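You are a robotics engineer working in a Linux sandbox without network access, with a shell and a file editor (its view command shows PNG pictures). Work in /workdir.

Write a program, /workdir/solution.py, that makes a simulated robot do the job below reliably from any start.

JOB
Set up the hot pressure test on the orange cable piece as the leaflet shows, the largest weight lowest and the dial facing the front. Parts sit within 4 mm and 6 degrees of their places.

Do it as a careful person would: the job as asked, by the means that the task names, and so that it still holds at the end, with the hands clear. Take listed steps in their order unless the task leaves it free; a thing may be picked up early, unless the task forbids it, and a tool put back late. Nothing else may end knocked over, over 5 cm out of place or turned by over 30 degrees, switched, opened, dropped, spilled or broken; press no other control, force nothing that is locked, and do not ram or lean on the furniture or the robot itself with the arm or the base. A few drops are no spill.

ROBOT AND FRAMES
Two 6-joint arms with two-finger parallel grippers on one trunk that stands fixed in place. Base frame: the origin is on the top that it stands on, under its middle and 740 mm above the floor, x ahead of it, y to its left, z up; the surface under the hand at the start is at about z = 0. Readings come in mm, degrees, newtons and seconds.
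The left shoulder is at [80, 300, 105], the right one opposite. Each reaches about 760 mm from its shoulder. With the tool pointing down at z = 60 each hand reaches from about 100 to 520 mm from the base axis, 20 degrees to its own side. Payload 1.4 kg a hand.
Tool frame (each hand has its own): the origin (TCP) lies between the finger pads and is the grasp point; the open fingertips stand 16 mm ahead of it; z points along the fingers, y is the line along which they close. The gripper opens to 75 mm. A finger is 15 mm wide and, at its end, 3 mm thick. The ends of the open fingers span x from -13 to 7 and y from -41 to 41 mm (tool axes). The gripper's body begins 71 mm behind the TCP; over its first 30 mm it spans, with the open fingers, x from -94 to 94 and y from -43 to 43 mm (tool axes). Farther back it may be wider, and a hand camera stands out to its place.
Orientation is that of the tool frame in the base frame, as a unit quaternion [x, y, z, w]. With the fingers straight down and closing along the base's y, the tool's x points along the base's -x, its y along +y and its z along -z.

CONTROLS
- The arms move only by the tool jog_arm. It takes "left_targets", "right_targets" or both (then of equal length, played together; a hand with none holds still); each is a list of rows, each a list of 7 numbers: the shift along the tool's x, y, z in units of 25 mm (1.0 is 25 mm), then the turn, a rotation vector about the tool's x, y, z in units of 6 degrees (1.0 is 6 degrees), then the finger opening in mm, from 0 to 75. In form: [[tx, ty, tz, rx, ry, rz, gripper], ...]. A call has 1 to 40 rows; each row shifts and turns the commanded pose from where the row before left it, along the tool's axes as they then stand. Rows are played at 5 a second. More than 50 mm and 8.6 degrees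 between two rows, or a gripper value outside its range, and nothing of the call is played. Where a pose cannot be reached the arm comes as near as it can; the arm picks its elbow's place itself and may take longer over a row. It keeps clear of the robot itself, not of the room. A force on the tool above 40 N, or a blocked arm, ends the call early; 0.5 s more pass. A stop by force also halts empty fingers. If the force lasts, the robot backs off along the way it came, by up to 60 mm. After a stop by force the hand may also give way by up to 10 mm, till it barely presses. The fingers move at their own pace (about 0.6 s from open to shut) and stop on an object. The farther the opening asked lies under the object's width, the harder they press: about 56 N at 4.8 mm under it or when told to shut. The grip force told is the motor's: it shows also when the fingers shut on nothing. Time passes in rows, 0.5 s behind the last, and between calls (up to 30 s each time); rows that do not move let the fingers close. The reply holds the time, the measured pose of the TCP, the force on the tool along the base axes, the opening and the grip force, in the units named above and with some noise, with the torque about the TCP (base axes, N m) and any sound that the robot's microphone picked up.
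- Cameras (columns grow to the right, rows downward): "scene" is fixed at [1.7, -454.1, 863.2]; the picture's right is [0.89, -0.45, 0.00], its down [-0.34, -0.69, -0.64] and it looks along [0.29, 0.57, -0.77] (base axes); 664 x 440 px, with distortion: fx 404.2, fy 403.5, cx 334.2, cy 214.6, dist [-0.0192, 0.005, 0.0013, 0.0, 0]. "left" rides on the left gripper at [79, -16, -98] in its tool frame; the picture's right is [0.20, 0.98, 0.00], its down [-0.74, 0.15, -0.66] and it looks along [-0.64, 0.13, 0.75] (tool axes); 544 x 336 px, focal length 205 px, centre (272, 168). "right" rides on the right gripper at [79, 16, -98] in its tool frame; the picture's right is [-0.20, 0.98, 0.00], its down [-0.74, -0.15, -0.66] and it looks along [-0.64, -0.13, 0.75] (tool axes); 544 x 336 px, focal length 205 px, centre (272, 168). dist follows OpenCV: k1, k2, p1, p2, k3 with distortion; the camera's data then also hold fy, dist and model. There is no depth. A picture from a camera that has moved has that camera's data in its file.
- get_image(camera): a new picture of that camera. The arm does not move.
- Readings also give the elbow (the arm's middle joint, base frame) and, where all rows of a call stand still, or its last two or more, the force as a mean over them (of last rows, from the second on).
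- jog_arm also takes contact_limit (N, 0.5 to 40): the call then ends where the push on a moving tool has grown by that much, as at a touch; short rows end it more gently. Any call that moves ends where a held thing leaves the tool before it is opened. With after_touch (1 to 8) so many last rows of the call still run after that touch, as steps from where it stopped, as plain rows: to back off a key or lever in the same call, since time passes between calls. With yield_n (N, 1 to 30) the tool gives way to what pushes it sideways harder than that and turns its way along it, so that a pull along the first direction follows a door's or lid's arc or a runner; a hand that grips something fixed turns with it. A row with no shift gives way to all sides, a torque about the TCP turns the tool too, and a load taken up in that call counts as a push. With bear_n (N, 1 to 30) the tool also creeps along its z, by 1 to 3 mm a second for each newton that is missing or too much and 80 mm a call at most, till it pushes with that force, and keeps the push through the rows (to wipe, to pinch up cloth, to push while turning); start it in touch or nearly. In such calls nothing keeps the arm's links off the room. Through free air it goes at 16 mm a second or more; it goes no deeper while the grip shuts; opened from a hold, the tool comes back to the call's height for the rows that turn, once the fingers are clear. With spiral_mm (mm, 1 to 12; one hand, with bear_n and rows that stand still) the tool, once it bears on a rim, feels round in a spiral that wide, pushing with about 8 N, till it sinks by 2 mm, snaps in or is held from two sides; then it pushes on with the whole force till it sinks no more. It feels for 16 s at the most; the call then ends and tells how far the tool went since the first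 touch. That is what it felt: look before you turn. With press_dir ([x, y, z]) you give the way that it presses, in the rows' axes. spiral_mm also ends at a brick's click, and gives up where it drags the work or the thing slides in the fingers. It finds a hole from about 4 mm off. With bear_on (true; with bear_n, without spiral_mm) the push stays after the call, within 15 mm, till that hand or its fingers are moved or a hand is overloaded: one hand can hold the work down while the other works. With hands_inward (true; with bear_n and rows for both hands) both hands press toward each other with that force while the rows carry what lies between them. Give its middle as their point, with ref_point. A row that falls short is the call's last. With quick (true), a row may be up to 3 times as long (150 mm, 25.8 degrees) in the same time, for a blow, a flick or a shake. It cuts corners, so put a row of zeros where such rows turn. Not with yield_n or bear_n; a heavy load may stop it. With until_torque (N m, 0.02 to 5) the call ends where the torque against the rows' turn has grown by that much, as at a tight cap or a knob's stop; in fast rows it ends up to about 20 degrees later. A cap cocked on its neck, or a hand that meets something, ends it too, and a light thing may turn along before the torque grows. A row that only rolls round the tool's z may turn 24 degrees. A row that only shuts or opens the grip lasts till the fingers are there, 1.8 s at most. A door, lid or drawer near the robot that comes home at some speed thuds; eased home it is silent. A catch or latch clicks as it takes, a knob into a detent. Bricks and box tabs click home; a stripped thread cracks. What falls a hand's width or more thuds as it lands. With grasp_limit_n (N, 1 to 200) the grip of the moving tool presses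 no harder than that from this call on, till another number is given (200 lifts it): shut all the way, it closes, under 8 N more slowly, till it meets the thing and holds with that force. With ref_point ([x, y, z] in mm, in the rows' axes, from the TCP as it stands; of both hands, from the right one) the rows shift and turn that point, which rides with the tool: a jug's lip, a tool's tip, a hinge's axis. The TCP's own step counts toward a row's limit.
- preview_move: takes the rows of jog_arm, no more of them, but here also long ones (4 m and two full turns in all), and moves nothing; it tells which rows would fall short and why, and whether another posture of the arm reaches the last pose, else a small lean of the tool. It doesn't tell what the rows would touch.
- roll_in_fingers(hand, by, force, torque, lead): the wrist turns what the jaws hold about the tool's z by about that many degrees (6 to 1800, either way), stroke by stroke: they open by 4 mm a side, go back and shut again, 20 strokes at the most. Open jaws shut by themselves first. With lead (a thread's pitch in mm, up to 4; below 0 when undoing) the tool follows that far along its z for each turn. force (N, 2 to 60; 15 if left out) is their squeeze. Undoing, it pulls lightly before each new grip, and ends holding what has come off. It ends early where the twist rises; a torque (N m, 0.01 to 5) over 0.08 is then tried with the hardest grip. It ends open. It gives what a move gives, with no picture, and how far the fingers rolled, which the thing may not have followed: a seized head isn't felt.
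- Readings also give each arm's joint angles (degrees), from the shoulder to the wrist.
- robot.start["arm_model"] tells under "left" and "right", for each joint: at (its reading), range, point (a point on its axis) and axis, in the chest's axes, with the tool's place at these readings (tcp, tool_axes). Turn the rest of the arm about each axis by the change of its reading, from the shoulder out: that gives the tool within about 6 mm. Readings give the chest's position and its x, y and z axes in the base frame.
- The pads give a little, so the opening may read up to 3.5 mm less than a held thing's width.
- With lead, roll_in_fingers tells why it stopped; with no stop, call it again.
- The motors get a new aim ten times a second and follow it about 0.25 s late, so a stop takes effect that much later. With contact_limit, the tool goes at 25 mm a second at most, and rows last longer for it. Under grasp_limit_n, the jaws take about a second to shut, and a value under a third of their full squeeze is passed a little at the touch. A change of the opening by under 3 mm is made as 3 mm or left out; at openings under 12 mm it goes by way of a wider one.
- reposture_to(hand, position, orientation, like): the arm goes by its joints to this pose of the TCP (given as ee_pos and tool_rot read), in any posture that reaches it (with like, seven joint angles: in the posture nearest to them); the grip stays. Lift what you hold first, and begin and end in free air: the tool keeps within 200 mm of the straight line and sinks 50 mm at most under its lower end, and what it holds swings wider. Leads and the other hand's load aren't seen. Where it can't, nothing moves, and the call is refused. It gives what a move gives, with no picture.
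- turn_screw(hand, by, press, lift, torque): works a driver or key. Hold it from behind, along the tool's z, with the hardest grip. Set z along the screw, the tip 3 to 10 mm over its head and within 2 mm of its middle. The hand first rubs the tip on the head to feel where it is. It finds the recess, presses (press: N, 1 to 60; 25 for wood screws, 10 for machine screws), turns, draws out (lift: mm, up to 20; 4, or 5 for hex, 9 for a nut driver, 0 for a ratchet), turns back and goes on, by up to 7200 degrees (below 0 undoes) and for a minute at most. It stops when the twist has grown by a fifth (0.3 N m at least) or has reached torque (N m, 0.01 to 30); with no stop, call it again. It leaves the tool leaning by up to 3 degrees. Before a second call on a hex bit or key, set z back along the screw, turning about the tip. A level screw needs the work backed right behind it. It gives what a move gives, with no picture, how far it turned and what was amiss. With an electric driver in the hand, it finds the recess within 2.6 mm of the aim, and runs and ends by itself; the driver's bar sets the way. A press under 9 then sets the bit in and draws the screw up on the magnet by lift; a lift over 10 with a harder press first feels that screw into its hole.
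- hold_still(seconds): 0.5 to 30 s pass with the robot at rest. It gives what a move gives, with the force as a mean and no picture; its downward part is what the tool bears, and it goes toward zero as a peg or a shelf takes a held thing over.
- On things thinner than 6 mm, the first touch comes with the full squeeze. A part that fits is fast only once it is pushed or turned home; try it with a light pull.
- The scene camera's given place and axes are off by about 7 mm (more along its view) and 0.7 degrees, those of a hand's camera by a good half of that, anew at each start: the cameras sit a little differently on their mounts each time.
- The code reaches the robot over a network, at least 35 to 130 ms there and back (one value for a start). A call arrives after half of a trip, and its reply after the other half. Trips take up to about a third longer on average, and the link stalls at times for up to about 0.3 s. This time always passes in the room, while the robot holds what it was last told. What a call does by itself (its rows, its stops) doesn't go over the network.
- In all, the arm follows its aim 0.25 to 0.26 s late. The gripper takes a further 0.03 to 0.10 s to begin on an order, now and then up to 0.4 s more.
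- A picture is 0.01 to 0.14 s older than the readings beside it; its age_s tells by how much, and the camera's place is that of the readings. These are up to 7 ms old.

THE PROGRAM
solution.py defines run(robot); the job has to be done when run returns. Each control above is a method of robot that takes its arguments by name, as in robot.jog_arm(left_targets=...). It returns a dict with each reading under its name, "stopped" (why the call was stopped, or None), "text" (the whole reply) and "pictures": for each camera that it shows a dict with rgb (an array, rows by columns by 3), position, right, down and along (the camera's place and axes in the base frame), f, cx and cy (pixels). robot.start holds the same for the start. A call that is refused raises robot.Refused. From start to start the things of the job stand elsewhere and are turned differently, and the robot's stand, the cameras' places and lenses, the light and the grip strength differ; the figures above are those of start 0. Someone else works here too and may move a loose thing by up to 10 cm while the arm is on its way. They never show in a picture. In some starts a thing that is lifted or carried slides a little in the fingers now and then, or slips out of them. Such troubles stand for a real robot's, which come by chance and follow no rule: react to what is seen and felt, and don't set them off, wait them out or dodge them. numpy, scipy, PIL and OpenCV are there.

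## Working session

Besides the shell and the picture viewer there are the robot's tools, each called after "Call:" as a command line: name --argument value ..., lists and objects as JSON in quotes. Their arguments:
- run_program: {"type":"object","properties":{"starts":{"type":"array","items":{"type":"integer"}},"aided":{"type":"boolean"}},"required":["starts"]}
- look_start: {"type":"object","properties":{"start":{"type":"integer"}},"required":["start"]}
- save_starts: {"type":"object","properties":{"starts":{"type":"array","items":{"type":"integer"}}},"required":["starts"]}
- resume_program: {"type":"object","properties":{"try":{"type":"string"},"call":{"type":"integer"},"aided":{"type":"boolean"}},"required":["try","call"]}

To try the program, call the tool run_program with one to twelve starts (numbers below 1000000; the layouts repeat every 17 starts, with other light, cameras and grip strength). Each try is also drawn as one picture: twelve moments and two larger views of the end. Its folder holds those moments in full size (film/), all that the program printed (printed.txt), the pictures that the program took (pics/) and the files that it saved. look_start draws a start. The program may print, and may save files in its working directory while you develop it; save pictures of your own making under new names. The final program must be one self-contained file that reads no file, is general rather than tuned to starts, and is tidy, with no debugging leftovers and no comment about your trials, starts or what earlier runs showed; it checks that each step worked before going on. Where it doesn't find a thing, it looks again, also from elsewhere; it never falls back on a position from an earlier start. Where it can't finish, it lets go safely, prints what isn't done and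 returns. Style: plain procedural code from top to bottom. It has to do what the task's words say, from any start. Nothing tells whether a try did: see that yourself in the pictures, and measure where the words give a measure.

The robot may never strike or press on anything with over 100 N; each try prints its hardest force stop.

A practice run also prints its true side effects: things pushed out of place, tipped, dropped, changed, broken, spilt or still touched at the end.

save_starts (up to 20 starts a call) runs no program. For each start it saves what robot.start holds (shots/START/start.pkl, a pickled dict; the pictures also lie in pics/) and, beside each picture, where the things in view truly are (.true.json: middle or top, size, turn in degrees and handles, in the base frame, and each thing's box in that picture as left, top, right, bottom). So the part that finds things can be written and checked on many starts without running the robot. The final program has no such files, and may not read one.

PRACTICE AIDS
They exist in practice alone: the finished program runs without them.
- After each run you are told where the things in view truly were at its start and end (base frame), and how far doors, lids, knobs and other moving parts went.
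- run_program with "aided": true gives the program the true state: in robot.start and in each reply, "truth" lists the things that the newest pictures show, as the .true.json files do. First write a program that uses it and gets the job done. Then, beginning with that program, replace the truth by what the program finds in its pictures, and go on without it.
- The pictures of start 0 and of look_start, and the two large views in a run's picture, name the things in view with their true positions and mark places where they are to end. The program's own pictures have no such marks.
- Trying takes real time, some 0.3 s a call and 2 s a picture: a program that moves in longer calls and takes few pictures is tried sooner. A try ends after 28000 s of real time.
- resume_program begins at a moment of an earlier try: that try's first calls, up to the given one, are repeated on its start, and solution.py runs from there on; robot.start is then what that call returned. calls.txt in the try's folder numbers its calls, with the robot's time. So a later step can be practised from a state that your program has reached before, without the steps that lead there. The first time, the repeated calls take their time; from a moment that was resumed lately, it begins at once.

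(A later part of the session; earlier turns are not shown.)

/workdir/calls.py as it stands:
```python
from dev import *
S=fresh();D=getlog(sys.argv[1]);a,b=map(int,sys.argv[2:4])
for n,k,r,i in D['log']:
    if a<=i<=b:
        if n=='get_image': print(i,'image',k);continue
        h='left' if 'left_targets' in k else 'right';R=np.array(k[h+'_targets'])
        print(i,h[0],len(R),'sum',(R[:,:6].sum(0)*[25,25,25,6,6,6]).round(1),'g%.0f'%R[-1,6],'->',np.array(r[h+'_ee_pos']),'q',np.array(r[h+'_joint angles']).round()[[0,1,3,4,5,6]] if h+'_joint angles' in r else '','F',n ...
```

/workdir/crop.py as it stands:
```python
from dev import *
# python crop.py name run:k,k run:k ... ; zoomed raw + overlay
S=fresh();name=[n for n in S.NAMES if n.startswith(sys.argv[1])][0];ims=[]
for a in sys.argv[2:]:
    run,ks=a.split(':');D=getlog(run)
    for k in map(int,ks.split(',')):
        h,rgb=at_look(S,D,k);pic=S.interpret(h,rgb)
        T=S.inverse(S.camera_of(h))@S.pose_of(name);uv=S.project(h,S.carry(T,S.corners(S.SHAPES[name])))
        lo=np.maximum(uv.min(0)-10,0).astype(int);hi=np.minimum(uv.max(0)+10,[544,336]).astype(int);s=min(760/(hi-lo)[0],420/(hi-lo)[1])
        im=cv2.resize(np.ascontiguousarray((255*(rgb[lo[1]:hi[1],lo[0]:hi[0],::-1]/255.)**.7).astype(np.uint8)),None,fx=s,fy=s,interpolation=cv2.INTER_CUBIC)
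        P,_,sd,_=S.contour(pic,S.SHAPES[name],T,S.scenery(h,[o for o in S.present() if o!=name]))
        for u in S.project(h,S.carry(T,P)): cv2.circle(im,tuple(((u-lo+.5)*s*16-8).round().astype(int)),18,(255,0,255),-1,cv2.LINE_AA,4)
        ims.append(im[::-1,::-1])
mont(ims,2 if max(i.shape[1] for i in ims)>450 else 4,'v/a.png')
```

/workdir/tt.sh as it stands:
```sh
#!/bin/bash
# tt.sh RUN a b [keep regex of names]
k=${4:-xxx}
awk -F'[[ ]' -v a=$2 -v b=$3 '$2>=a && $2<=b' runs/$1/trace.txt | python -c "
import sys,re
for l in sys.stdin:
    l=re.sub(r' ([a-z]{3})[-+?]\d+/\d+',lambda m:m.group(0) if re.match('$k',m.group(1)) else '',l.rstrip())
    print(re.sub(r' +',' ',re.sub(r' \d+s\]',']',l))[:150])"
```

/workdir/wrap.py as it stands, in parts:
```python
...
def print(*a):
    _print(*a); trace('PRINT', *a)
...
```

Call:
run_program --starts '[34,35,36,37,38,39,40,43,44,45]' --aided true

```text
start 34: the program ran to its end; ended at 857 s after 448 calls; force stops 0; side effects: none; picture: runs/019_start34/film.png
truly, at the start (base frame, mm): guide rod middle [388.0, 454.0, 83.0], turned -104.0 degrees; guide rod middle [376.0, 406.0, 83.0], turned -104.0 degrees; cable test piece middle [412.0, -302.0, 31.0], turned -7.0 degrees; load yoke middle [469.0, 67.0, 37.0], turned 174.0 degrees; large ring weight middle [165.0, -126.0, 6.0], turned -69.0 degrees; medium ring weight middle [286.0, -73.0, 5.0], turned -113.0 degrees; small ring weight middle [140.0, -208.0, 4.0], turned -76.0 degrees; gauge bridge middle [153.0, 290.0, 11.0], turned -78.0 degrees; dent gauge middle [394.0, 265.0, 10.0], turned -35.0 degrees; drilled plywood holder middle [373.0, 396.0, 24.0], turned -104.0 degrees; plywood yoke rest middle [423.0, -215.0, 17.0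], turned -97.0 degrees; pressure rig base middle [300.0, 80.0, 22.0], turned -90.0 degrees; leaflet middle [669.0, 93.0, 133.0], turned -92.0 degrees
truly, at the end (base frame, mm): guide rod middle [300.0, 135.0, 91.0], turned -165.0 degrees; guide rod middle [300.0, 25.0, 91.0], turned 135.0 degrees; cable test piece middle [299.0, 80.0, 46.0], turned 0.0 degrees; load yoke middle [299.0, 80.0, 94.0], turned -90.0 degrees; large ring weight middle [299.0, 80.0, 86.0], turned -20.0 degrees; medium ring weight middle [299.0, 80.0, 97.0], turned -131.0 degrees; small ring weight middle [299.0, 79.0, 106.0], turned 93.0 degrees; gauge bridge middle [300.0, 80.0, 160.0], turned 90.0 degrees; dent gauge middle [300.0, 80.0, 185.0], turned -89.0 degrees; drilled plywood holder middle [372.0, 398.0, 24.0], turned -105.0 degrees; plywood yoke rest middle [423.0, -216.0, 17.0], turned -98.0 degrees; pressure rig base middle [300.0, 80.0, 22.0], turned -90.0 degrees
The inner rod did not go in.
The outer rod did not go in.
The right arm stopped: injected
The cable slipped out of the fingers.
The left arm stopped: injected
The yoke slipped out of the fingers.
The left arm stopped: injected
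The large weight slipped out of the fingers.
The right arm stopped: injected
The small weight slipped out of the fingers.
The left arm stopped: injected
The gauge slipped out of the fingers.
The test is set up.

start 35: the program ran to its end; ended at 918 s after 442 calls; force stops 0; side effects: none; picture: runs/019_start35/film.png
truly, at the start (base frame, mm): guide rod middle [411.0, 359.0, 83.0], turned -71.0 degrees; guide rod middle [428.0, 312.0, 83.0], turned -71.0 degrees; cable test piece middle [458.0, -264.0, 31.0], turned 20.0 degrees; load yoke middle [229.0, -48.0, 35.0], turned -11.0 degrees; large ring weight middle [255.0, -177.0, 6.0], turned 53.0 degrees; medium ring weight middle [221.0, -92.0, 5.0], turned -113.0 degrees; small ring weight middle [279.0, -266.0, 4.0], turned -80.0 degrees; gauge bridge middle [427.0, 22.0, 11.0], turned 49.0 degrees; dent gauge middle [231.0, 293.0, 10.0], turned 146.0 degrees; drilled plywood holder middle [431.0, 303.0, 24.0], turned -71.0 degrees; plywood yoke rest middle [428.0, -181.0, 17.0], turned -70.0 degrees; leaflet middle [628.0, 184.0, 133.0], turned -88.0 degrees; pressure rig base middle [300.0, 80.0, 22.0], turned -90.0 degrees
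truly, at the end (base frame, mm): guide rod middle [301.0, 24.0, 91.0], turned -121.0 degrees; guide rod middle [301.0, 134.0, 91.0], turned -92.0 degrees; cable test piece middle [299.0, 80.0, 46.0], turned 0.0 degrees; load yoke middle [301.0, 80.0, 94.0], turned -90.0 degrees; large ring weight middle [301.0, 80.0, 86.0], turned 50.0 degrees; medium ring weight middle [301.0, 80.0, 97.0], turned -67.0 degrees; small ring weight middle [300.0, 80.0, 106.0], turned -18.0 degrees; gauge bridge middle [431.0, 21.0, 11.0], turned 35.0 degrees; dent gauge middle [231.0, 293.0, 10.0], turned 146.0 degrees; drilled plywood holder middle [431.0, 303.0, 24.0], turned -70.0 degrees; plywood yoke rest middle [428.0, -180.0, 17.0], turned -70.0 degrees; pressure rig base middle [300.0, 80.0, 22.0], turned -90.0 degrees
The left arm stopped: injected
The outer rod did not go in.
The outer rod did not go in.
The left arm stopped: injected
The inner rod did not go in.
The inner rod did not go in.
The right arm stopped: injected
The cable slipped out of the fingers.
The right arm stopped: injected
The yoke slipped out of the fingers.
The left arm stopped: out of reach
The right arm stopped: injected
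The small weight slipped out of the fingers.
The left arm stopped: injected
The bridge slipped out of the fingers.
The left arm stopped: out of reach
Not done: bridge, gauge not in place.

start 36: the program ran to its end; ended at 941 s after 531 calls; force stops 0; side effects: none; picture: runs/019_start36/film.png
truly, at the start (base frame, mm): guide rod middle [422.0, 333.0, 83.0], turned -66.0 degrees; guide rod middle [442.0, 287.0, 83.0], turned -66.0 degrees; cable test piece middle [379.0, -313.0, 31.0], turned 0.0 degrees; load yoke middle [163.0, 10.0, 37.0], turned 103.0 degrees; large ring weight middle [289.0, -199.0, 6.0], turned -79.0 degrees; medium ring weight middle [179.0, 19.0, 5.0], turned -120.0 degrees; small ring weight middle [214.0, -145.0, 4.0], turned -98.0 degrees; gauge bridge middle [197.0, 205.0, 11.0], turned 79.0 degrees; dent gauge middle [469.0, 23.0, 10.0], turned 142.0 degrees; drilled plywood holder middle [446.0, 278.0, 24.0], turned -66.0 degrees; plywood yoke rest middle [379.0, -225.0, 17.0], turned -90.0 degrees; pressure rig base middle [300.0, 80.0, 22.0], turned -90.0 degrees; leaflet middle [661.0, 123.0, 133.0], turned -91.0 degrees
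truly, at the end (base frame, mm): guide rod middle [300.0, 25.0, 91.0], turned -71.0 degrees; guide rod middle [300.0, 135.0, 91.0], turned 105.0 degrees; cable test piece middle [300.0, 80.0, 46.0], turned 0.0 degrees; load yoke middle [299.0, 80.0, 94.0], turned 90.0 degrees; large ring weight middle [300.0, 80.0, 86.0], turned -97.0 degrees; medium ring weight middle [299.0, 80.0, 97.0], turned -134.0 degrees; small ring weight middle [299.0, 80.0, 106.0], turned -27.0 degrees; gauge bridge middle [300.0, 80.0, 160.0], turned 90.0 degrees; plywood yoke rest middle [379.0, -226.0, 17.0], turned -90.0 degrees; drilled plywood holder middle [444.0, 276.0, 24.0], turned -65.0 degrees; pressure rig base middle [300.0, 80.0, 22.0], turned -90.0 degrees
The left arm stopped: injected
The inner rod slipped out of the fingers.
The inner rod did not go in.
The right arm stopped: injected
The cable slipped out of the fingers.
The left arm stopped: injected
The yoke slipped out of the fingers.
The right arm stopped: injected
The large weight slipped out of the fingers.
The left arm stopped: injected
The medium weight slipped out of the fingers.
The left arm stopped: injected
The small weight slipped out of the fingers.
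The test is set up.

start 37: the program ran to its end; ended at 695 s after 373 calls; force stops 0; side effects: none; picture: runs/019_start37/film.png
truly, at the start (base frame, mm): guide rod middle [408.0, 367.0, 83.0], turned -99.0 degrees; guide rod middle [400.0, 317.0, 83.0], turned -99.0 degrees; cable test piece middle [442.0, -343.0, 31.0], turned 6.0 degrees; load yoke middle [199.0, -310.0, 37.0], turned -89.0 degrees; large ring weight middle [333.0, -258.0, 6.0], turned -80.0 degrees; medium ring weight middle [404.0, -69.0, 5.0], turned -153.0 degrees; small ring weight middle [256.0, -198.0, 4.0], turned -99.0 degrees; gauge bridge middle [265.0, 325.0, 11.0], turned 22.0 degrees; dent gauge middle [463.0, 57.0, 10.0], turned 34.0 degrees; drilled plywood holder middle [398.0, 308.0, 24.0], turned -99.0 degrees; plywood yoke rest middle [433.0, -256.0, 17.0], turned -84.0 degrees; pressure rig base middle [300.0, 30.0, 22.0], turned -90.0 degrees; leaflet middle [610.0, 13.0, 133.0], turned -89.0 degrees
truly, at the end (base frame, mm): guide rod middle [300.0, 85.0, 91.0], turned -150.0 degrees; guide rod middle [300.0, -25.0, 91.0], turned 75.0 degrees; cable test piece middle [298.0, 30.0, 46.0], turned 0.0 degrees; load yoke middle [299.0, 30.0, 94.0], turned 90.0 degrees; large ring weight middle [299.0, 31.0, 86.0], turned -6.0 degrees; medium ring weight middle [299.0, 30.0, 97.0], turned -119.0 degrees; small ring weight middle [299.0, 31.0, 106.0], turned -45.0 degrees; gauge bridge middle [260.0, 327.0, 11.0], turned 15.0 degrees; dent gauge middle [463.0, 57.0, 10.0], turned 34.0 degrees; drilled plywood holder middle [398.0, 307.0, 24.0], turned -99.0 degrees; plywood yoke rest middle [433.0, -256.0, 17.0], turned -84.0 degrees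; pressure rig base middle [300.0, 30.0, 22.0], turned -90.0 degrees
The right arm stopped: injected
The cable slipped out of the fingers.
The right arm stopped: injected
The yoke slipped out of the fingers.
The right arm stopped: injected
The large weight slipped out of the fingers.
The left arm stopped: injected
The bridge slipped out of the fingers.
Not done: bridge, gauge not in place.

start 38: the program ran to its end; ended at 1261 s after 441 calls; force stops 0; side effects: none; picture: runs/019_start38/film.png
truly, at the start (base frame, mm): guide rod middle [695.0, -137.0, 83.0], turned -166.0 degrees; guide rod middle [647.0, -149.0, 83.0], turned -166.0 degrees; cable test piece middle [133.0, -101.0, 31.0], turned -103.0 degrees; load yoke middle [77.0, 81.0, 37.0], turned 171.0 degrees; large ring weight middle [247.0, 19.0, 6.0], turned -155.0 degrees; medium ring weight middle [342.0, 58.0, 5.0], turned 139.0 degrees; small ring weight middle [146.0, 135.0, 4.0], turned -174.0 degrees; gauge bridge middle [621.0, 105.0, 11.0], turned -73.0 degrees; dent gauge middle [418.0, -156.0, 10.0], turned -59.0 degrees; leaflet middle [366.0, -373.0, 133.0], turned -176.0 degrees; plywood yoke rest middle [219.0, -121.0, 17.0], turned 167.0 degrees; pressure rig base middle [480.0, 0.0, 22.0], turned 180.0 degrees; drilled plywood holder middle [637.0, -151.0, 24.0], turned -166.0 degrees
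truly, at the end (base frame, mm): guide rod middle [695.0, -137.0, 83.0], turned -165.0 degrees; guide rod middle [658.0, -168.0, 54.0], turned -93.0 degrees; cable test piece middle [133.0, -101.0, 31.0], turned -103.0 degrees; load yoke middle [77.0, 81.0, 37.0], turned 171.0 degrees; large ring weight middle [247.0, 19.0, 6.0], turned -155.0 degrees; medium ring weight middle [342.0, 58.0, 5.0], turned 139.0 degrees; small ring weight middle [146.0, 135.0, 4.0], turned -174.0 degrees; gauge bridge middle [621.0, 105.0, 11.0], turned -73.0 degrees; dent gauge middle [418.0, -156.0, 10.0], turned -59.0 degrees; leaflet middle [366.0, -373.0, 133.0], turned -176.0 degrees; plywood yoke rest middle [219.0, -121.0, 17.0], turned 167.0 degrees
The right arm stopped: injected
The inner rod slipped out of the fingers.
The left arm stopped: out of reach
The left arm has brushed against something.
The right arm stopped: out of reach
The left arm stopped: out of reach
The left arm stopped: out of reach
The left arm stopped: out of reach
The left arm stopped: out of reach
The left arm stopped: out of reach
The left arm has brushed against something.
The left arm has brushed against something.
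The left arm stopped: out of reach
The left arm has brushed against something.
The left arm stopped: out of reach
The left arm stopped: out of reach
The left arm stopped: out of reach
The right arm stopped: out of reach
The left arm has brushed against something.
The left arm has brushed against something.
The left arm stopped: out of reach
The left arm stopped: out of reach
The left arm has brushed against something.
The left arm stopped: out of reach
The left arm stopped: out of reach
Not done: outer rod, inner rod, cable, yoke, large weight, medium weight, small weight, bridge, gauge not in place.

start 39: the program ran to its end; ended at 1282 s after 714 calls; force stops 0; side effects: none; picture: runs/019_start39/film.png
truly, at the start (base frame, mm): guide rod middle [351.0, 41.0, 83.0], turned -127.0 degrees; guide rod middle [321.0, 1.0, 83.0], turned -127.0 degrees; cable test piece middle [315.0, -559.0, 31.0], turned 8.0 degrees; load yoke middle [129.0, -678.0, 12.0], turned -154.0 degrees; large ring weight middle [150.0, -474.0, 6.0], turned 42.0 degrees; medium ring weight middle [140.0, -387.0, 5.0], turned -76.0 degrees; small ring weight middle [153.0, -577.0, 4.0], turned -100.0 degrees; gauge bridge middle [-22.0, -159.0, 11.0], turned -83.0 degrees; dent gauge middle [345.0, -205.0, 10.0], turned 154.0 degrees; leaflet middle [537.0, -282.0, 133.0], turned -98.0 degrees; plywood yoke rest middle [302.0, -472.0, 17.0], turned -82.0 degrees; pressure rig base middle [200.0, -220.0, 22.0], turned -90.0 degrees; drilled plywood holder middle [315.0, -7.0, 24.0], turned -127.0 degrees
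truly, at the end (base frame, mm): guide rod middle [200.0, -166.0, 91.0], turned -157.0 degrees; guide rod middle [202.0, -276.0, 91.0], turned 86.0 degrees; cable test piece middle [203.0, -221.0, 46.0], turned -179.0 degrees; load yoke middle [201.0, -221.0, 94.0], turned 91.0 degrees; large ring weight middle [201.0, -221.0, 86.0], turned 161.0 degrees; medium ring weight middle [200.0, -222.0, 97.0], turned -29.0 degrees; small ring weight middle [200.0, -221.0, 106.0], turned -25.0 degrees; gauge bridge middle [201.0, -221.0, 160.0], turned -89.0 degrees; dent gauge middle [201.0, -221.0, 185.0], turned -91.0 degrees; plywood yoke rest middle [302.0, -473.0, 17.0], turned -81.0 degrees; pressure rig base middle [201.0, -221.0, 22.0], turned -89.0 degrees; leaflet middle [537.0, -282.0, 133.0], turned -98.0 degrees
The inner rod did not go in.
The inner rod did not go in.
The inner rod did not go in.
The inner rod did not go in.
The right arm stopped: injected
The right arm stopped: injected
The cable slipped out of the fingers.
The cable did not go in.
The right arm stopped: injected
The yoke slipped out of the fingers.
The right arm stopped: injected
The large weight slipped out of the fingers.
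The right arm stopped: out of reach
The right arm stopped: injected
The medium weight slipped out of the fingers.
The right arm stopped: injected
The gauge slipped out of the fingers.
The gauge did not go in.
The test is set up.

start 40: the program ran to its end; ended at 94 s after 45 calls; force stops 0; side effects: dent rod1 is still touched; picture: runs/019_start40/film.png
truly, at the start (base frame, mm): guide rod middle [268.0, 423.0, 83.0], turned -80.0 degrees; guide rod middle [277.0, 374.0, 83.0], turned -80.0 degrees; cable test piece middle [379.0, -252.0, 31.0], turned -26.0 degrees; load yoke middle [508.0, -136.0, 40.0], turned 112.0 degrees; large ring weight middle [215.0, -200.0, 6.0], turned -105.0 degrees; medium ring weight middle [156.0, -53.0, 5.0], turned -65.0 degrees; small ring weight middle [283.0, -186.0, 4.0], turned -107.0 degrees; gauge bridge middle [378.0, 466.0, 11.0], turned 96.0 degrees; dent gauge middle [183.0, 66.0, 10.0], turned 90.0 degrees; plywood yoke rest middle [418.0, -174.0, 17.0], turned -116.0 degrees; drilled plywood holder middle [279.0, 364.0, 24.0], turned -80.0 degrees; pressure rig base middle [300.0, 80.0, 22.0], turned -90.0 degrees
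truly, at the end (base frame, mm): guide rod middle [269.0, 423.0, 83.0], turned -80.0 degrees; guide rod middle [279.0, 400.0, 209.0], turned 47.0 degrees; cable test piece middle [379.0, -252.0, 31.0], turned -26.0 degrees; load yoke middle [508.0, -136.0, 40.0], turned 112.0 degrees; large ring weight middle [215.0, -200.0, 6.0], turned -105.0 degrees; medium ring weight middle [156.0, -53.0, 5.0], turned -65.0 degrees; gauge bridge middle [378.0, 466.0, 11.0], turned 96.0 degrees; dent gauge middle [183.0, 66.0, 10.0], turned 90.0 degrees; drilled plywood holder middle [279.0, 364.0, 24.0], turned -80.0 degrees; plywood yoke rest middle [418.0, -174.0, 17.0], turned -116.0 degrees; pressure rig base middle [300.0, 80.0, 22.0], turned -90.0 degrees
The left arm stopped: injected
The inner rod did not go in.
Not done: outer rod, inner rod, cable, yoke, large weight, medium weight, small weight, bridge, gauge not in place.

start 43: the program ran to its end; ended at 769 s after 425 calls; force stops 0; side effects: none; picture: runs/019_start43/film.png
truly, at the start (base frame, mm): guide rod middle [475.0, 226.0, 83.0], turned -110.0 degrees; guide rod middle [458.0, 179.0, 83.0], turned -110.0 degrees; cable test piece middle [402.0, -371.0, 31.0], turned -5.0 degrees; load yoke middle [138.0, 22.0, 37.0], turned -122.0 degrees; large ring weight middle [180.0, -256.0, 6.0], turned -139.0 degrees; medium ring weight middle [199.0, -159.0, 5.0], turned -85.0 degrees; small ring weight middle [301.0, -282.0, 4.0], turned -104.0 degrees; gauge bridge middle [305.0, 155.0, 11.0], turned 60.0 degrees; dent gauge middle [167.0, 126.0, 10.0], turned -99.0 degrees; plywood yoke rest middle [410.0, -283.0, 17.0], turned -95.0 degrees; drilled plywood holder middle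 [455.0, 170.0, 24.0], turned -110.0 degrees; pressure rig base middle [300.0, -20.0, 22.0], turned -90.0 degrees; leaflet middle [659.0, -1.0, 133.0], turned -91.0 degrees
truly, at the end (base frame, mm): guide rod middle [300.0, -75.0, 91.0], turned -121.0 degrees; guide rod middle [300.0, 35.0, 91.0], turned -131.0 degrees; cable test piece middle [301.0, -20.0, 46.0], turned 0.0 degrees; load yoke middle [300.0, -20.0, 94.0], turned 90.0 degrees; large ring weight middle [300.0, -20.0, 86.0], turned -47.0 degrees; medium ring weight middle [299.0, -20.0, 97.0], turned -93.0 degrees; small ring weight middle [299.0, -20.0, 106.0], turned -59.0 degrees; gauge bridge middle [300.0, -20.0, 160.0], turned 90.0 degrees; dent gauge middle [299.0, -20.0, 185.0], turned -64.0 degrees; plywood yoke rest middle [410.0, -283.0, 17.0], turned -95.0 degrees; drilled plywood holder middle [454.0, 170.0, 24.0], turned -110.0 degrees; pressure rig base middle [300.0, -20.0, 22.0], turned -90.0 degrees
The left arm stopped: injected
The left arm stopped: injected
The right arm stopped: injected
The cable slipped out of the fingers.
The cable did not go in.
The left arm stopped: injected
The yoke slipped out of the fingers.
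The right arm stopped: injected
The small weight slipped out of the fingers.
The right arm stopped: injected
The bridge slipped out of the fingers.
The right arm stopped: stopped in row 3 (right hand): the held thing left the tool; the commanded pose is now the measured one
The bridge slipped out of the fingers.
The left arm stopped: injected
The gauge slipped out of the fingers.
The test is set up.

start 44: the program ran to its end; ended at 685 s after 381 calls; force stops 0; side effects: none; picture: runs/019_start44/film.png
truly, at the start (base frame, mm): guide rod middle [264.0, 509.0, 83.0], turned -61.0 degrees; guide rod middle [288.0, 465.0, 83.0], turned -61.0 degrees; cable test piece middle [469.0, -196.0, 31.0], turned 12.0 degrees; load yoke middle [449.0, 198.0, 37.0], turned 153.0 degrees; large ring weight middle [186.0, 12.0, 6.0], turned -106.0 degrees; medium ring weight middle [301.0, -28.0, 5.0], turned 52.0 degrees; small ring weight middle [273.0, -210.0, 4.0], turned -55.0 degrees; gauge bridge middle [205.0, 315.0, 11.0], turned -4.0 degrees; dent gauge middle [545.0, 396.0, 10.0], turned -105.0 degrees; pressure rig base middle [300.0, 180.0, 22.0], turned -90.0 degrees; drilled plywood holder middle [293.0, 457.0, 24.0], turned -61.0 degrees; plywood yoke rest middle [450.0, -110.0, 17.0], turned -78.0 degrees; leaflet middle [675.0, 112.0, 133.0], turned -93.0 degrees
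truly, at the end (base frame, mm): guide rod middle [300.0, 235.0, 91.0], turned -119.0 degrees; guide rod middle [300.0, 125.0, 91.0], turned 106.0 degrees; cable test piece middle [298.0, 180.0, 46.0], turned 0.0 degrees; load yoke middle [299.0, 180.0, 94.0], turned 90.0 degrees; gauge bridge middle [300.0, 180.0, 160.0], turned -90.0 degrees; dent gauge middle [300.0, 180.0, 185.0], turned -96.0 degrees; drilled plywood holder middle [293.0, 457.0, 24.0], turned -61.0 degrees; pressure rig base middle [300.0, 180.0, 22.0], turned -90.0 degrees; plywood yoke rest middle [451.0, -111.0, 17.0], turned -78.0 degrees
The left arm stopped: injected
The left arm stopped: injected
The left arm stopped: injected
The large weight slipped out of the fingers.
The left arm stopped: injected
The small weight slipped out of the fingers.
The left arm stopped: injected
The bridge slipped out of the fingers.
The gauge did not go in.
The gauge did not go in.
The test is set up.

start 45: the program ran to its end; ended at 1044 s after 527 calls; force stops 0; side effects: none; picture: runs/019_start45/film.png
truly, at the start (base frame, mm): guide rod middle [299.0, 375.0, 83.0], turned -54.0 degrees; guide rod middle [329.0, 335.0, 83.0], turned -54.0 degrees; cable test piece middle [329.0, -361.0, 31.0], turned -13.0 degrees; load yoke middle [338.0, -194.0, 49.0], turned 151.0 degrees; large ring weight middle [140.0, -189.0, 6.0], turned -80.0 degrees; medium ring weight middle [216.0, -145.0, 5.0], turned 149.0 degrees; small ring weight middle [194.0, -338.0, 4.0], turned -71.0 degrees; gauge bridge middle [72.0, 158.0, 11.0], turned -1.0 degrees; dent gauge middle [402.0, 20.0, 10.0], turned 80.0 degrees; drilled plywood holder middle [335.0, 327.0, 24.0], turned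 -54.0 degrees; plywood yoke rest middle [348.0, -275.0, 17.0], turned -103.0 degrees; leaflet middle [610.0, 99.0, 133.0], turned -92.0 degrees; pressure rig base middle [250.0, 30.0, 22.0], turned -90.0 degrees
truly, at the end (base frame, mm): guide rod middle [250.0, -25.0, 91.0], turned 104.0 degrees; guide rod middle [250.0, 85.0, 91.0], turned -106.0 degrees; cable test piece middle [249.0, 30.0, 46.0], turned 0.0 degrees; load yoke middle [249.0, 30.0, 94.0], turned 90.0 degrees; large ring weight middle [249.0, 30.0, 86.0], turned -66.0 degrees; medium ring weight middle [249.0, 30.0, 97.0], turned 174.0 degrees; small ring weight middle [248.0, 30.0, 106.0], turned -4.0 degrees; gauge bridge middle [86.0, 122.0, 11.0], turned -10.0 degrees; dent gauge middle [402.0, 20.0, 10.0], turned 80.0 degrees; drilled plywood holder middle [335.0, 327.0, 24.0], turned -54.0 degrees; plywood yoke rest middle [349.0, -271.0, 17.0], turned -102.0 degrees; pressure rig base middle [250.0, 30.0, 22.0], turned -90.0 degrees
The left arm stopped: injected
The left arm stopped: out of reach
The left arm stopped: injected
The inner rod did not go in.
The right arm stopped: injected
The cable slipped out of the fingers.
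The right arm stopped: injected
The yoke slipped out of the fingers.
The right arm stopped: injected
The large weight slipped out of the fingers.
The left arm stopped: injected
The medium weight slipped out of the fingers.
The right arm stopped: injected
The small weight slipped out of the fingers.
The right arm stopped: stopped in row 7 (right hand): the held thing left the tool; the commanded pose is now the measured one
The small weight slipped out of the fingers.
The right arm stopped: injected
The bridge slipped out of the fingers.
Not done: bridge, gauge not in place.
```

```bash
cd /workdir && export OMP_NUM_THREADS=1; ./tt.sh 019_start43 385 430 'gau' | grep -v "seated? [oicylms]"; ./tt.sh 019_start44 310 390 'gau' | grep -v "seated? [oicylms]" | grep -v "lag\|pick"; ./tt.sh 019_start36 500 540 'gau' | grep -v "seated? [oicylms]"| grep -v "lag\|pick"
```

```text
[387] strayed gauge [-20.9 0. 23.2] 58.26 12.43 0.8
[387] gauge flipped 0.12 27.68
[387] look 107 l gau+86/179
[387] direct gauge 1457 86.65
[387] plan gauge left 53 base lean 24.37
[390] look 108 l gau+80/208
[390] pick gauge off [ 0.1 -0. 1.2 -0.2 -0.7 0.3] to go [-21.6 -21.8 -67.3 0.1 -0.3 0.7]
[393] look 109 l gau+66/324
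[393] pick gauge off [-0.1 -0.2 1.1 -0.5 -0.6 0.3] to go [-0. -1.3 -0. -0.5 0.1 0.1]
[394] gap 53.0 53
[396] look 110 l gau+83/276
[396] insert gauge merit 20.71 [0. 0.]
[398] look 111 l gau+68/278
[400] watch [ 60.9 -71.1 249.1] [-0.3 0.9 -0.4] [ 1. 0.3 -0. ]
[401] look 112 r gau+68/40
[401] over [-0. 2.4 16.3 1.4 2.2 -0.3]
[406] look 113 r gau+63/59
[407] look 114 l gau+63/279
[407] over [1.5 0.8 7.6 0.3 0.2 0.2]
[413] lag [ 1. -0.3 1.2] [ 0.2 0.1 -0.5]
[414] look 115 r gau+70/55
[414] entered [ 1.3 -0.3 1.1]
[415] lag [ 0.9 -1.5 2. ] [ 1.1 1. -1.3]
[416] look 116 r gau+78/37
[416] down [ 1.5 -1.3 0.9 -0.2 0. 0.3] [ 1.1 1. -1.3]
[420] look 117 l gau+56/200
[420] seated? gauge [ 0.1 -0.8 0.8 0.6 0. 0.4]
[420] seated? gauge [ 0.1 -0.8 0.8 0.6 0. 0.4]
[423] look 118 r gau?39/124
[425] seated? bridge [ 1.1 0.3 0.1 -0.2 1. 0.1]
[425] seated? gauge [ 0.1 -0.7 0.8 0.6 0. 0.4]
[425] PRINT The test is set up.
[425] end
[310] look 87 l gau?38/225
[316] look 88 l gau?59/201
[316] direct gauge 935 97.51
[316] plan gauge left 53 base lean 40.0
[319] look 89 l gau+77/228
[322] look 90 l gau+68/287
[324] gap 52.1 53
[326] look 91 l gau+73/268
[326] insert gauge merit 26.14 [0. 0.]
[328] look 92 l gau+59/269
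[329] watch [ 38.9 -114.9 248.6] [ 0.2 0.8 -0.5] [ 1. 0.1 -0. ]
[330] strayed bridge [ 0. 0. -0.] 59.31 36.93 0.79
[330] strayed gauge [-0.2 -0.2 9. ] 15.32 -5.5 0.78
[330] look 93 r gau+78/40
[330] over [-1.9 2.9 20.5 1.2 4.3 0.8]
[336] look 94 r gau+90/37
[337] look 95 l gau+50/255
[337] over [-0.4 3. 5.6 3. -0.2 0.8]
[343] look 96 r gau+68/39
[343] entered [ 9.2 -6. 3.8]
[343] PRINT The gauge did not go in.
[345] strayed gauge [0. 7.8 4.2] 43.7 29.1 0.56
[345] look 97 l gau+56/299
[345] insert gauge merit 26.3 [-0.8 -1.2]
[348] look 98 l gau+63/275
[349] watch [ 4. -73.1 257.8] [-0.1 0.9 -0.4] [ 1. 0.1 -0. ]
[350] strayed bridge [-0. -0.1 6. ] 77.09 61.3 0.76
[350] strayed gauge [-0. -0.2 9. ] 16.98 -12.07 0.74
[350] look 99 r gau+74/47
[350] over [-3. -0.5 24.8 0.7 7.1 0.1]
[352] look 100 r gau+62/41
[353] strayed gauge [0. 0. 0.] 44.0 30.13 0.58
[353] look 101 l gau+58/272
[353] over [ 1.7 1.7 8.4 1.4 -4.4 6.3]
[357] strayed gauge [-0. -0. -0.] 9.65 -12.11 0.68
[357] look 102 r gau+68/40
[357] entered [-6.9 0.3 5.8]
[357] PRINT The gauge did not go in.
[359] look 103 l gau+54/258
[359] insert gauge merit 26.09 [0.1 1.5]
[362] look 104 l gau+52/267
[363] watch [ -31.5 -100.4 258.8] [-0.3 0.9 -0.4] [ 1. -0. -0.]
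[364] look 105 r gau-22/68
[364] over [ 0.8 0.6 24.3 0.8 -1.1 -0.3]
[366] strayed gauge [-0. -0. -0.] 10.71 -25.19 0.62
[366] look 106 r gau+62/63
[367] look 107 l gau+54/247
[367] over [-3.5 -0.2 11.2 -0.2 4.5 -1.1]
[370] look 108 r gau+61/53
[370] entered [-0.1 0.4 0.1]
[372] look 109 r gau+56/45
[372] down [-0.6 2. 1.3 0.2 -0.4 0. ] [-0.2 0.4 -0.4]
[376] look 110 l gau+82/191
[376] seated? gauge [ 0.4 1.1 0.2 -0.2 0.1 -3. ]
[376] seated? gauge [ 0.4 1.1 0.2 -0.2 0.1 -3. ]
[379] strayed outer rod [-0. -0. 6.] 9.85 5.23 0.72
[379] look 111 r gau?45/74
[381] seated? bridge [ 0.8 0.7 0.5 -0.1 3.4 0.3]
[381] seated? gauge [ 0.3 1.1 0.4 -0.2 0.1 -3. ]
[381] PRINT The test is set up.
[381] end
[500] look 138 r gau+69/135
[500] insert gauge merit 25.26 [0. 0.]
[503] look 139 r gau+85/133
[504] watch [-122.8 -106.4 200.7] [ 0.1 -0.8 -0.5] [ 1. 0.2 -0. ]
[505] look 140 l gau+70/51
[505] over [-5.8 4.2 12.3 -1.5 0.8 0.3]
[510] look 141 l gau+70/48
[511] look 142 r gau+83/134
[511] over [-0. 2.3 11.2 0.1 0.3 0.2]
[520] look 143 l gau+57/37
[520] entered [0.2 0.6 0.2]
[522] look 144 l gau+51/20
[522] down [ 0.1 0.9 0.7 -0.3 0.1 -0.1] [1.3 1.8 1.5]
[526] look 145 r gau+89/121
[526] seated? gauge [ 0.7 -0.2 0.7 0.1 0.2 -0.1]
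[526] seated? gauge [ 0.7 -0.2 0.7 0.1 0.2 -0.1]
[529] look 146 l
[531] seated? bridge [ 1.2 -1. -0.1 -0.1 -0.9 0.1]
[531] seated? gauge [ 0.8 -0.2 0.8 0.1 0.2 -0.1]
[531] PRINT The test is set up.
[531] end
```

```bash
cd /workdir && export OMP_NUM_THREADS=1; python crop.py gau 019_start43:114,117,118 019_start44:95,107,110,111 019_start36:145; python calls.py 019_start43 415 425 | cut -c1-170; python - <<'E'
import cv2;a=cv2.imread('/workdir/v/a.png');print(a.shape)
E
```

```text
415 l 8 sum [16.4 22.3  5.8 -0.   0.   0.7] g0 -> [287.  -17.6 216.2] q [ 68. -20. 134.  -3. 136.  73.] F [ 1.  1. -1.] 53.0
416 image {'camera': 'right'}
417 l 2 sum [-3.8 -6.2 -0.3  0.4 -0.3 -0.5] g0 -> [287.4 -17.5 216.6] q [ 68. -20. 134.  -3. 136.  73.] F [ 0. -0.  0.] 53.0
418 l 4 sum [0. 0. 0. 0. 0. 0.] g64 -> [288.4 -18.8 220.9] q [ 68. -20. 134.  -4. 135.  73.] F [-0.  1. -1.] 63.8
419 l 11 sum [ -6.6  -8.  -76.2   0.8  -0.3  -1.3] g64 -> [222.    3.7 249.3] q [ 82. -30. 133.  12. 149.  82.] F [ 2.  1. -2.] 63.8
420 image {'camera': 'left'}
421 l 34 sum [-175.6  357.2  106.6  -56.6   22.9   26.9] g64 -> [213.8 426.6 256.8] q [-41. -22.  92.  83.  88.   0.] F [-1. -1. -1.] 63.8
422 r 15 sum [-16.3 181.6  18.5  -6.5  32.3  -3.7] g27 -> [ 200.5 -170.1  198.3] q [ 62. -30. 113.  78.  99. -60.] F [0. 1. 2.] 27.4
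423 image {'camera': 'right'}
424 l 6 sum [  1.6 -51.2  -2.6   5.9  -0.2  13.9] g64 -> [240.6 383.6 260.2] q [-26. -22.  91.  84.  88.  -0.] F [-0.  0. -2.] 63.8
425 r 40 sum [ 149.4 -249.7  -65.5   34.1   12.2  136.8] g27 -> [ 239.9 -381.1  264.9] q [-25. -23.  90.  84.  90.   0.] F [ 0. -1.  2.] 27.4
(1680, 1336, 3)
```

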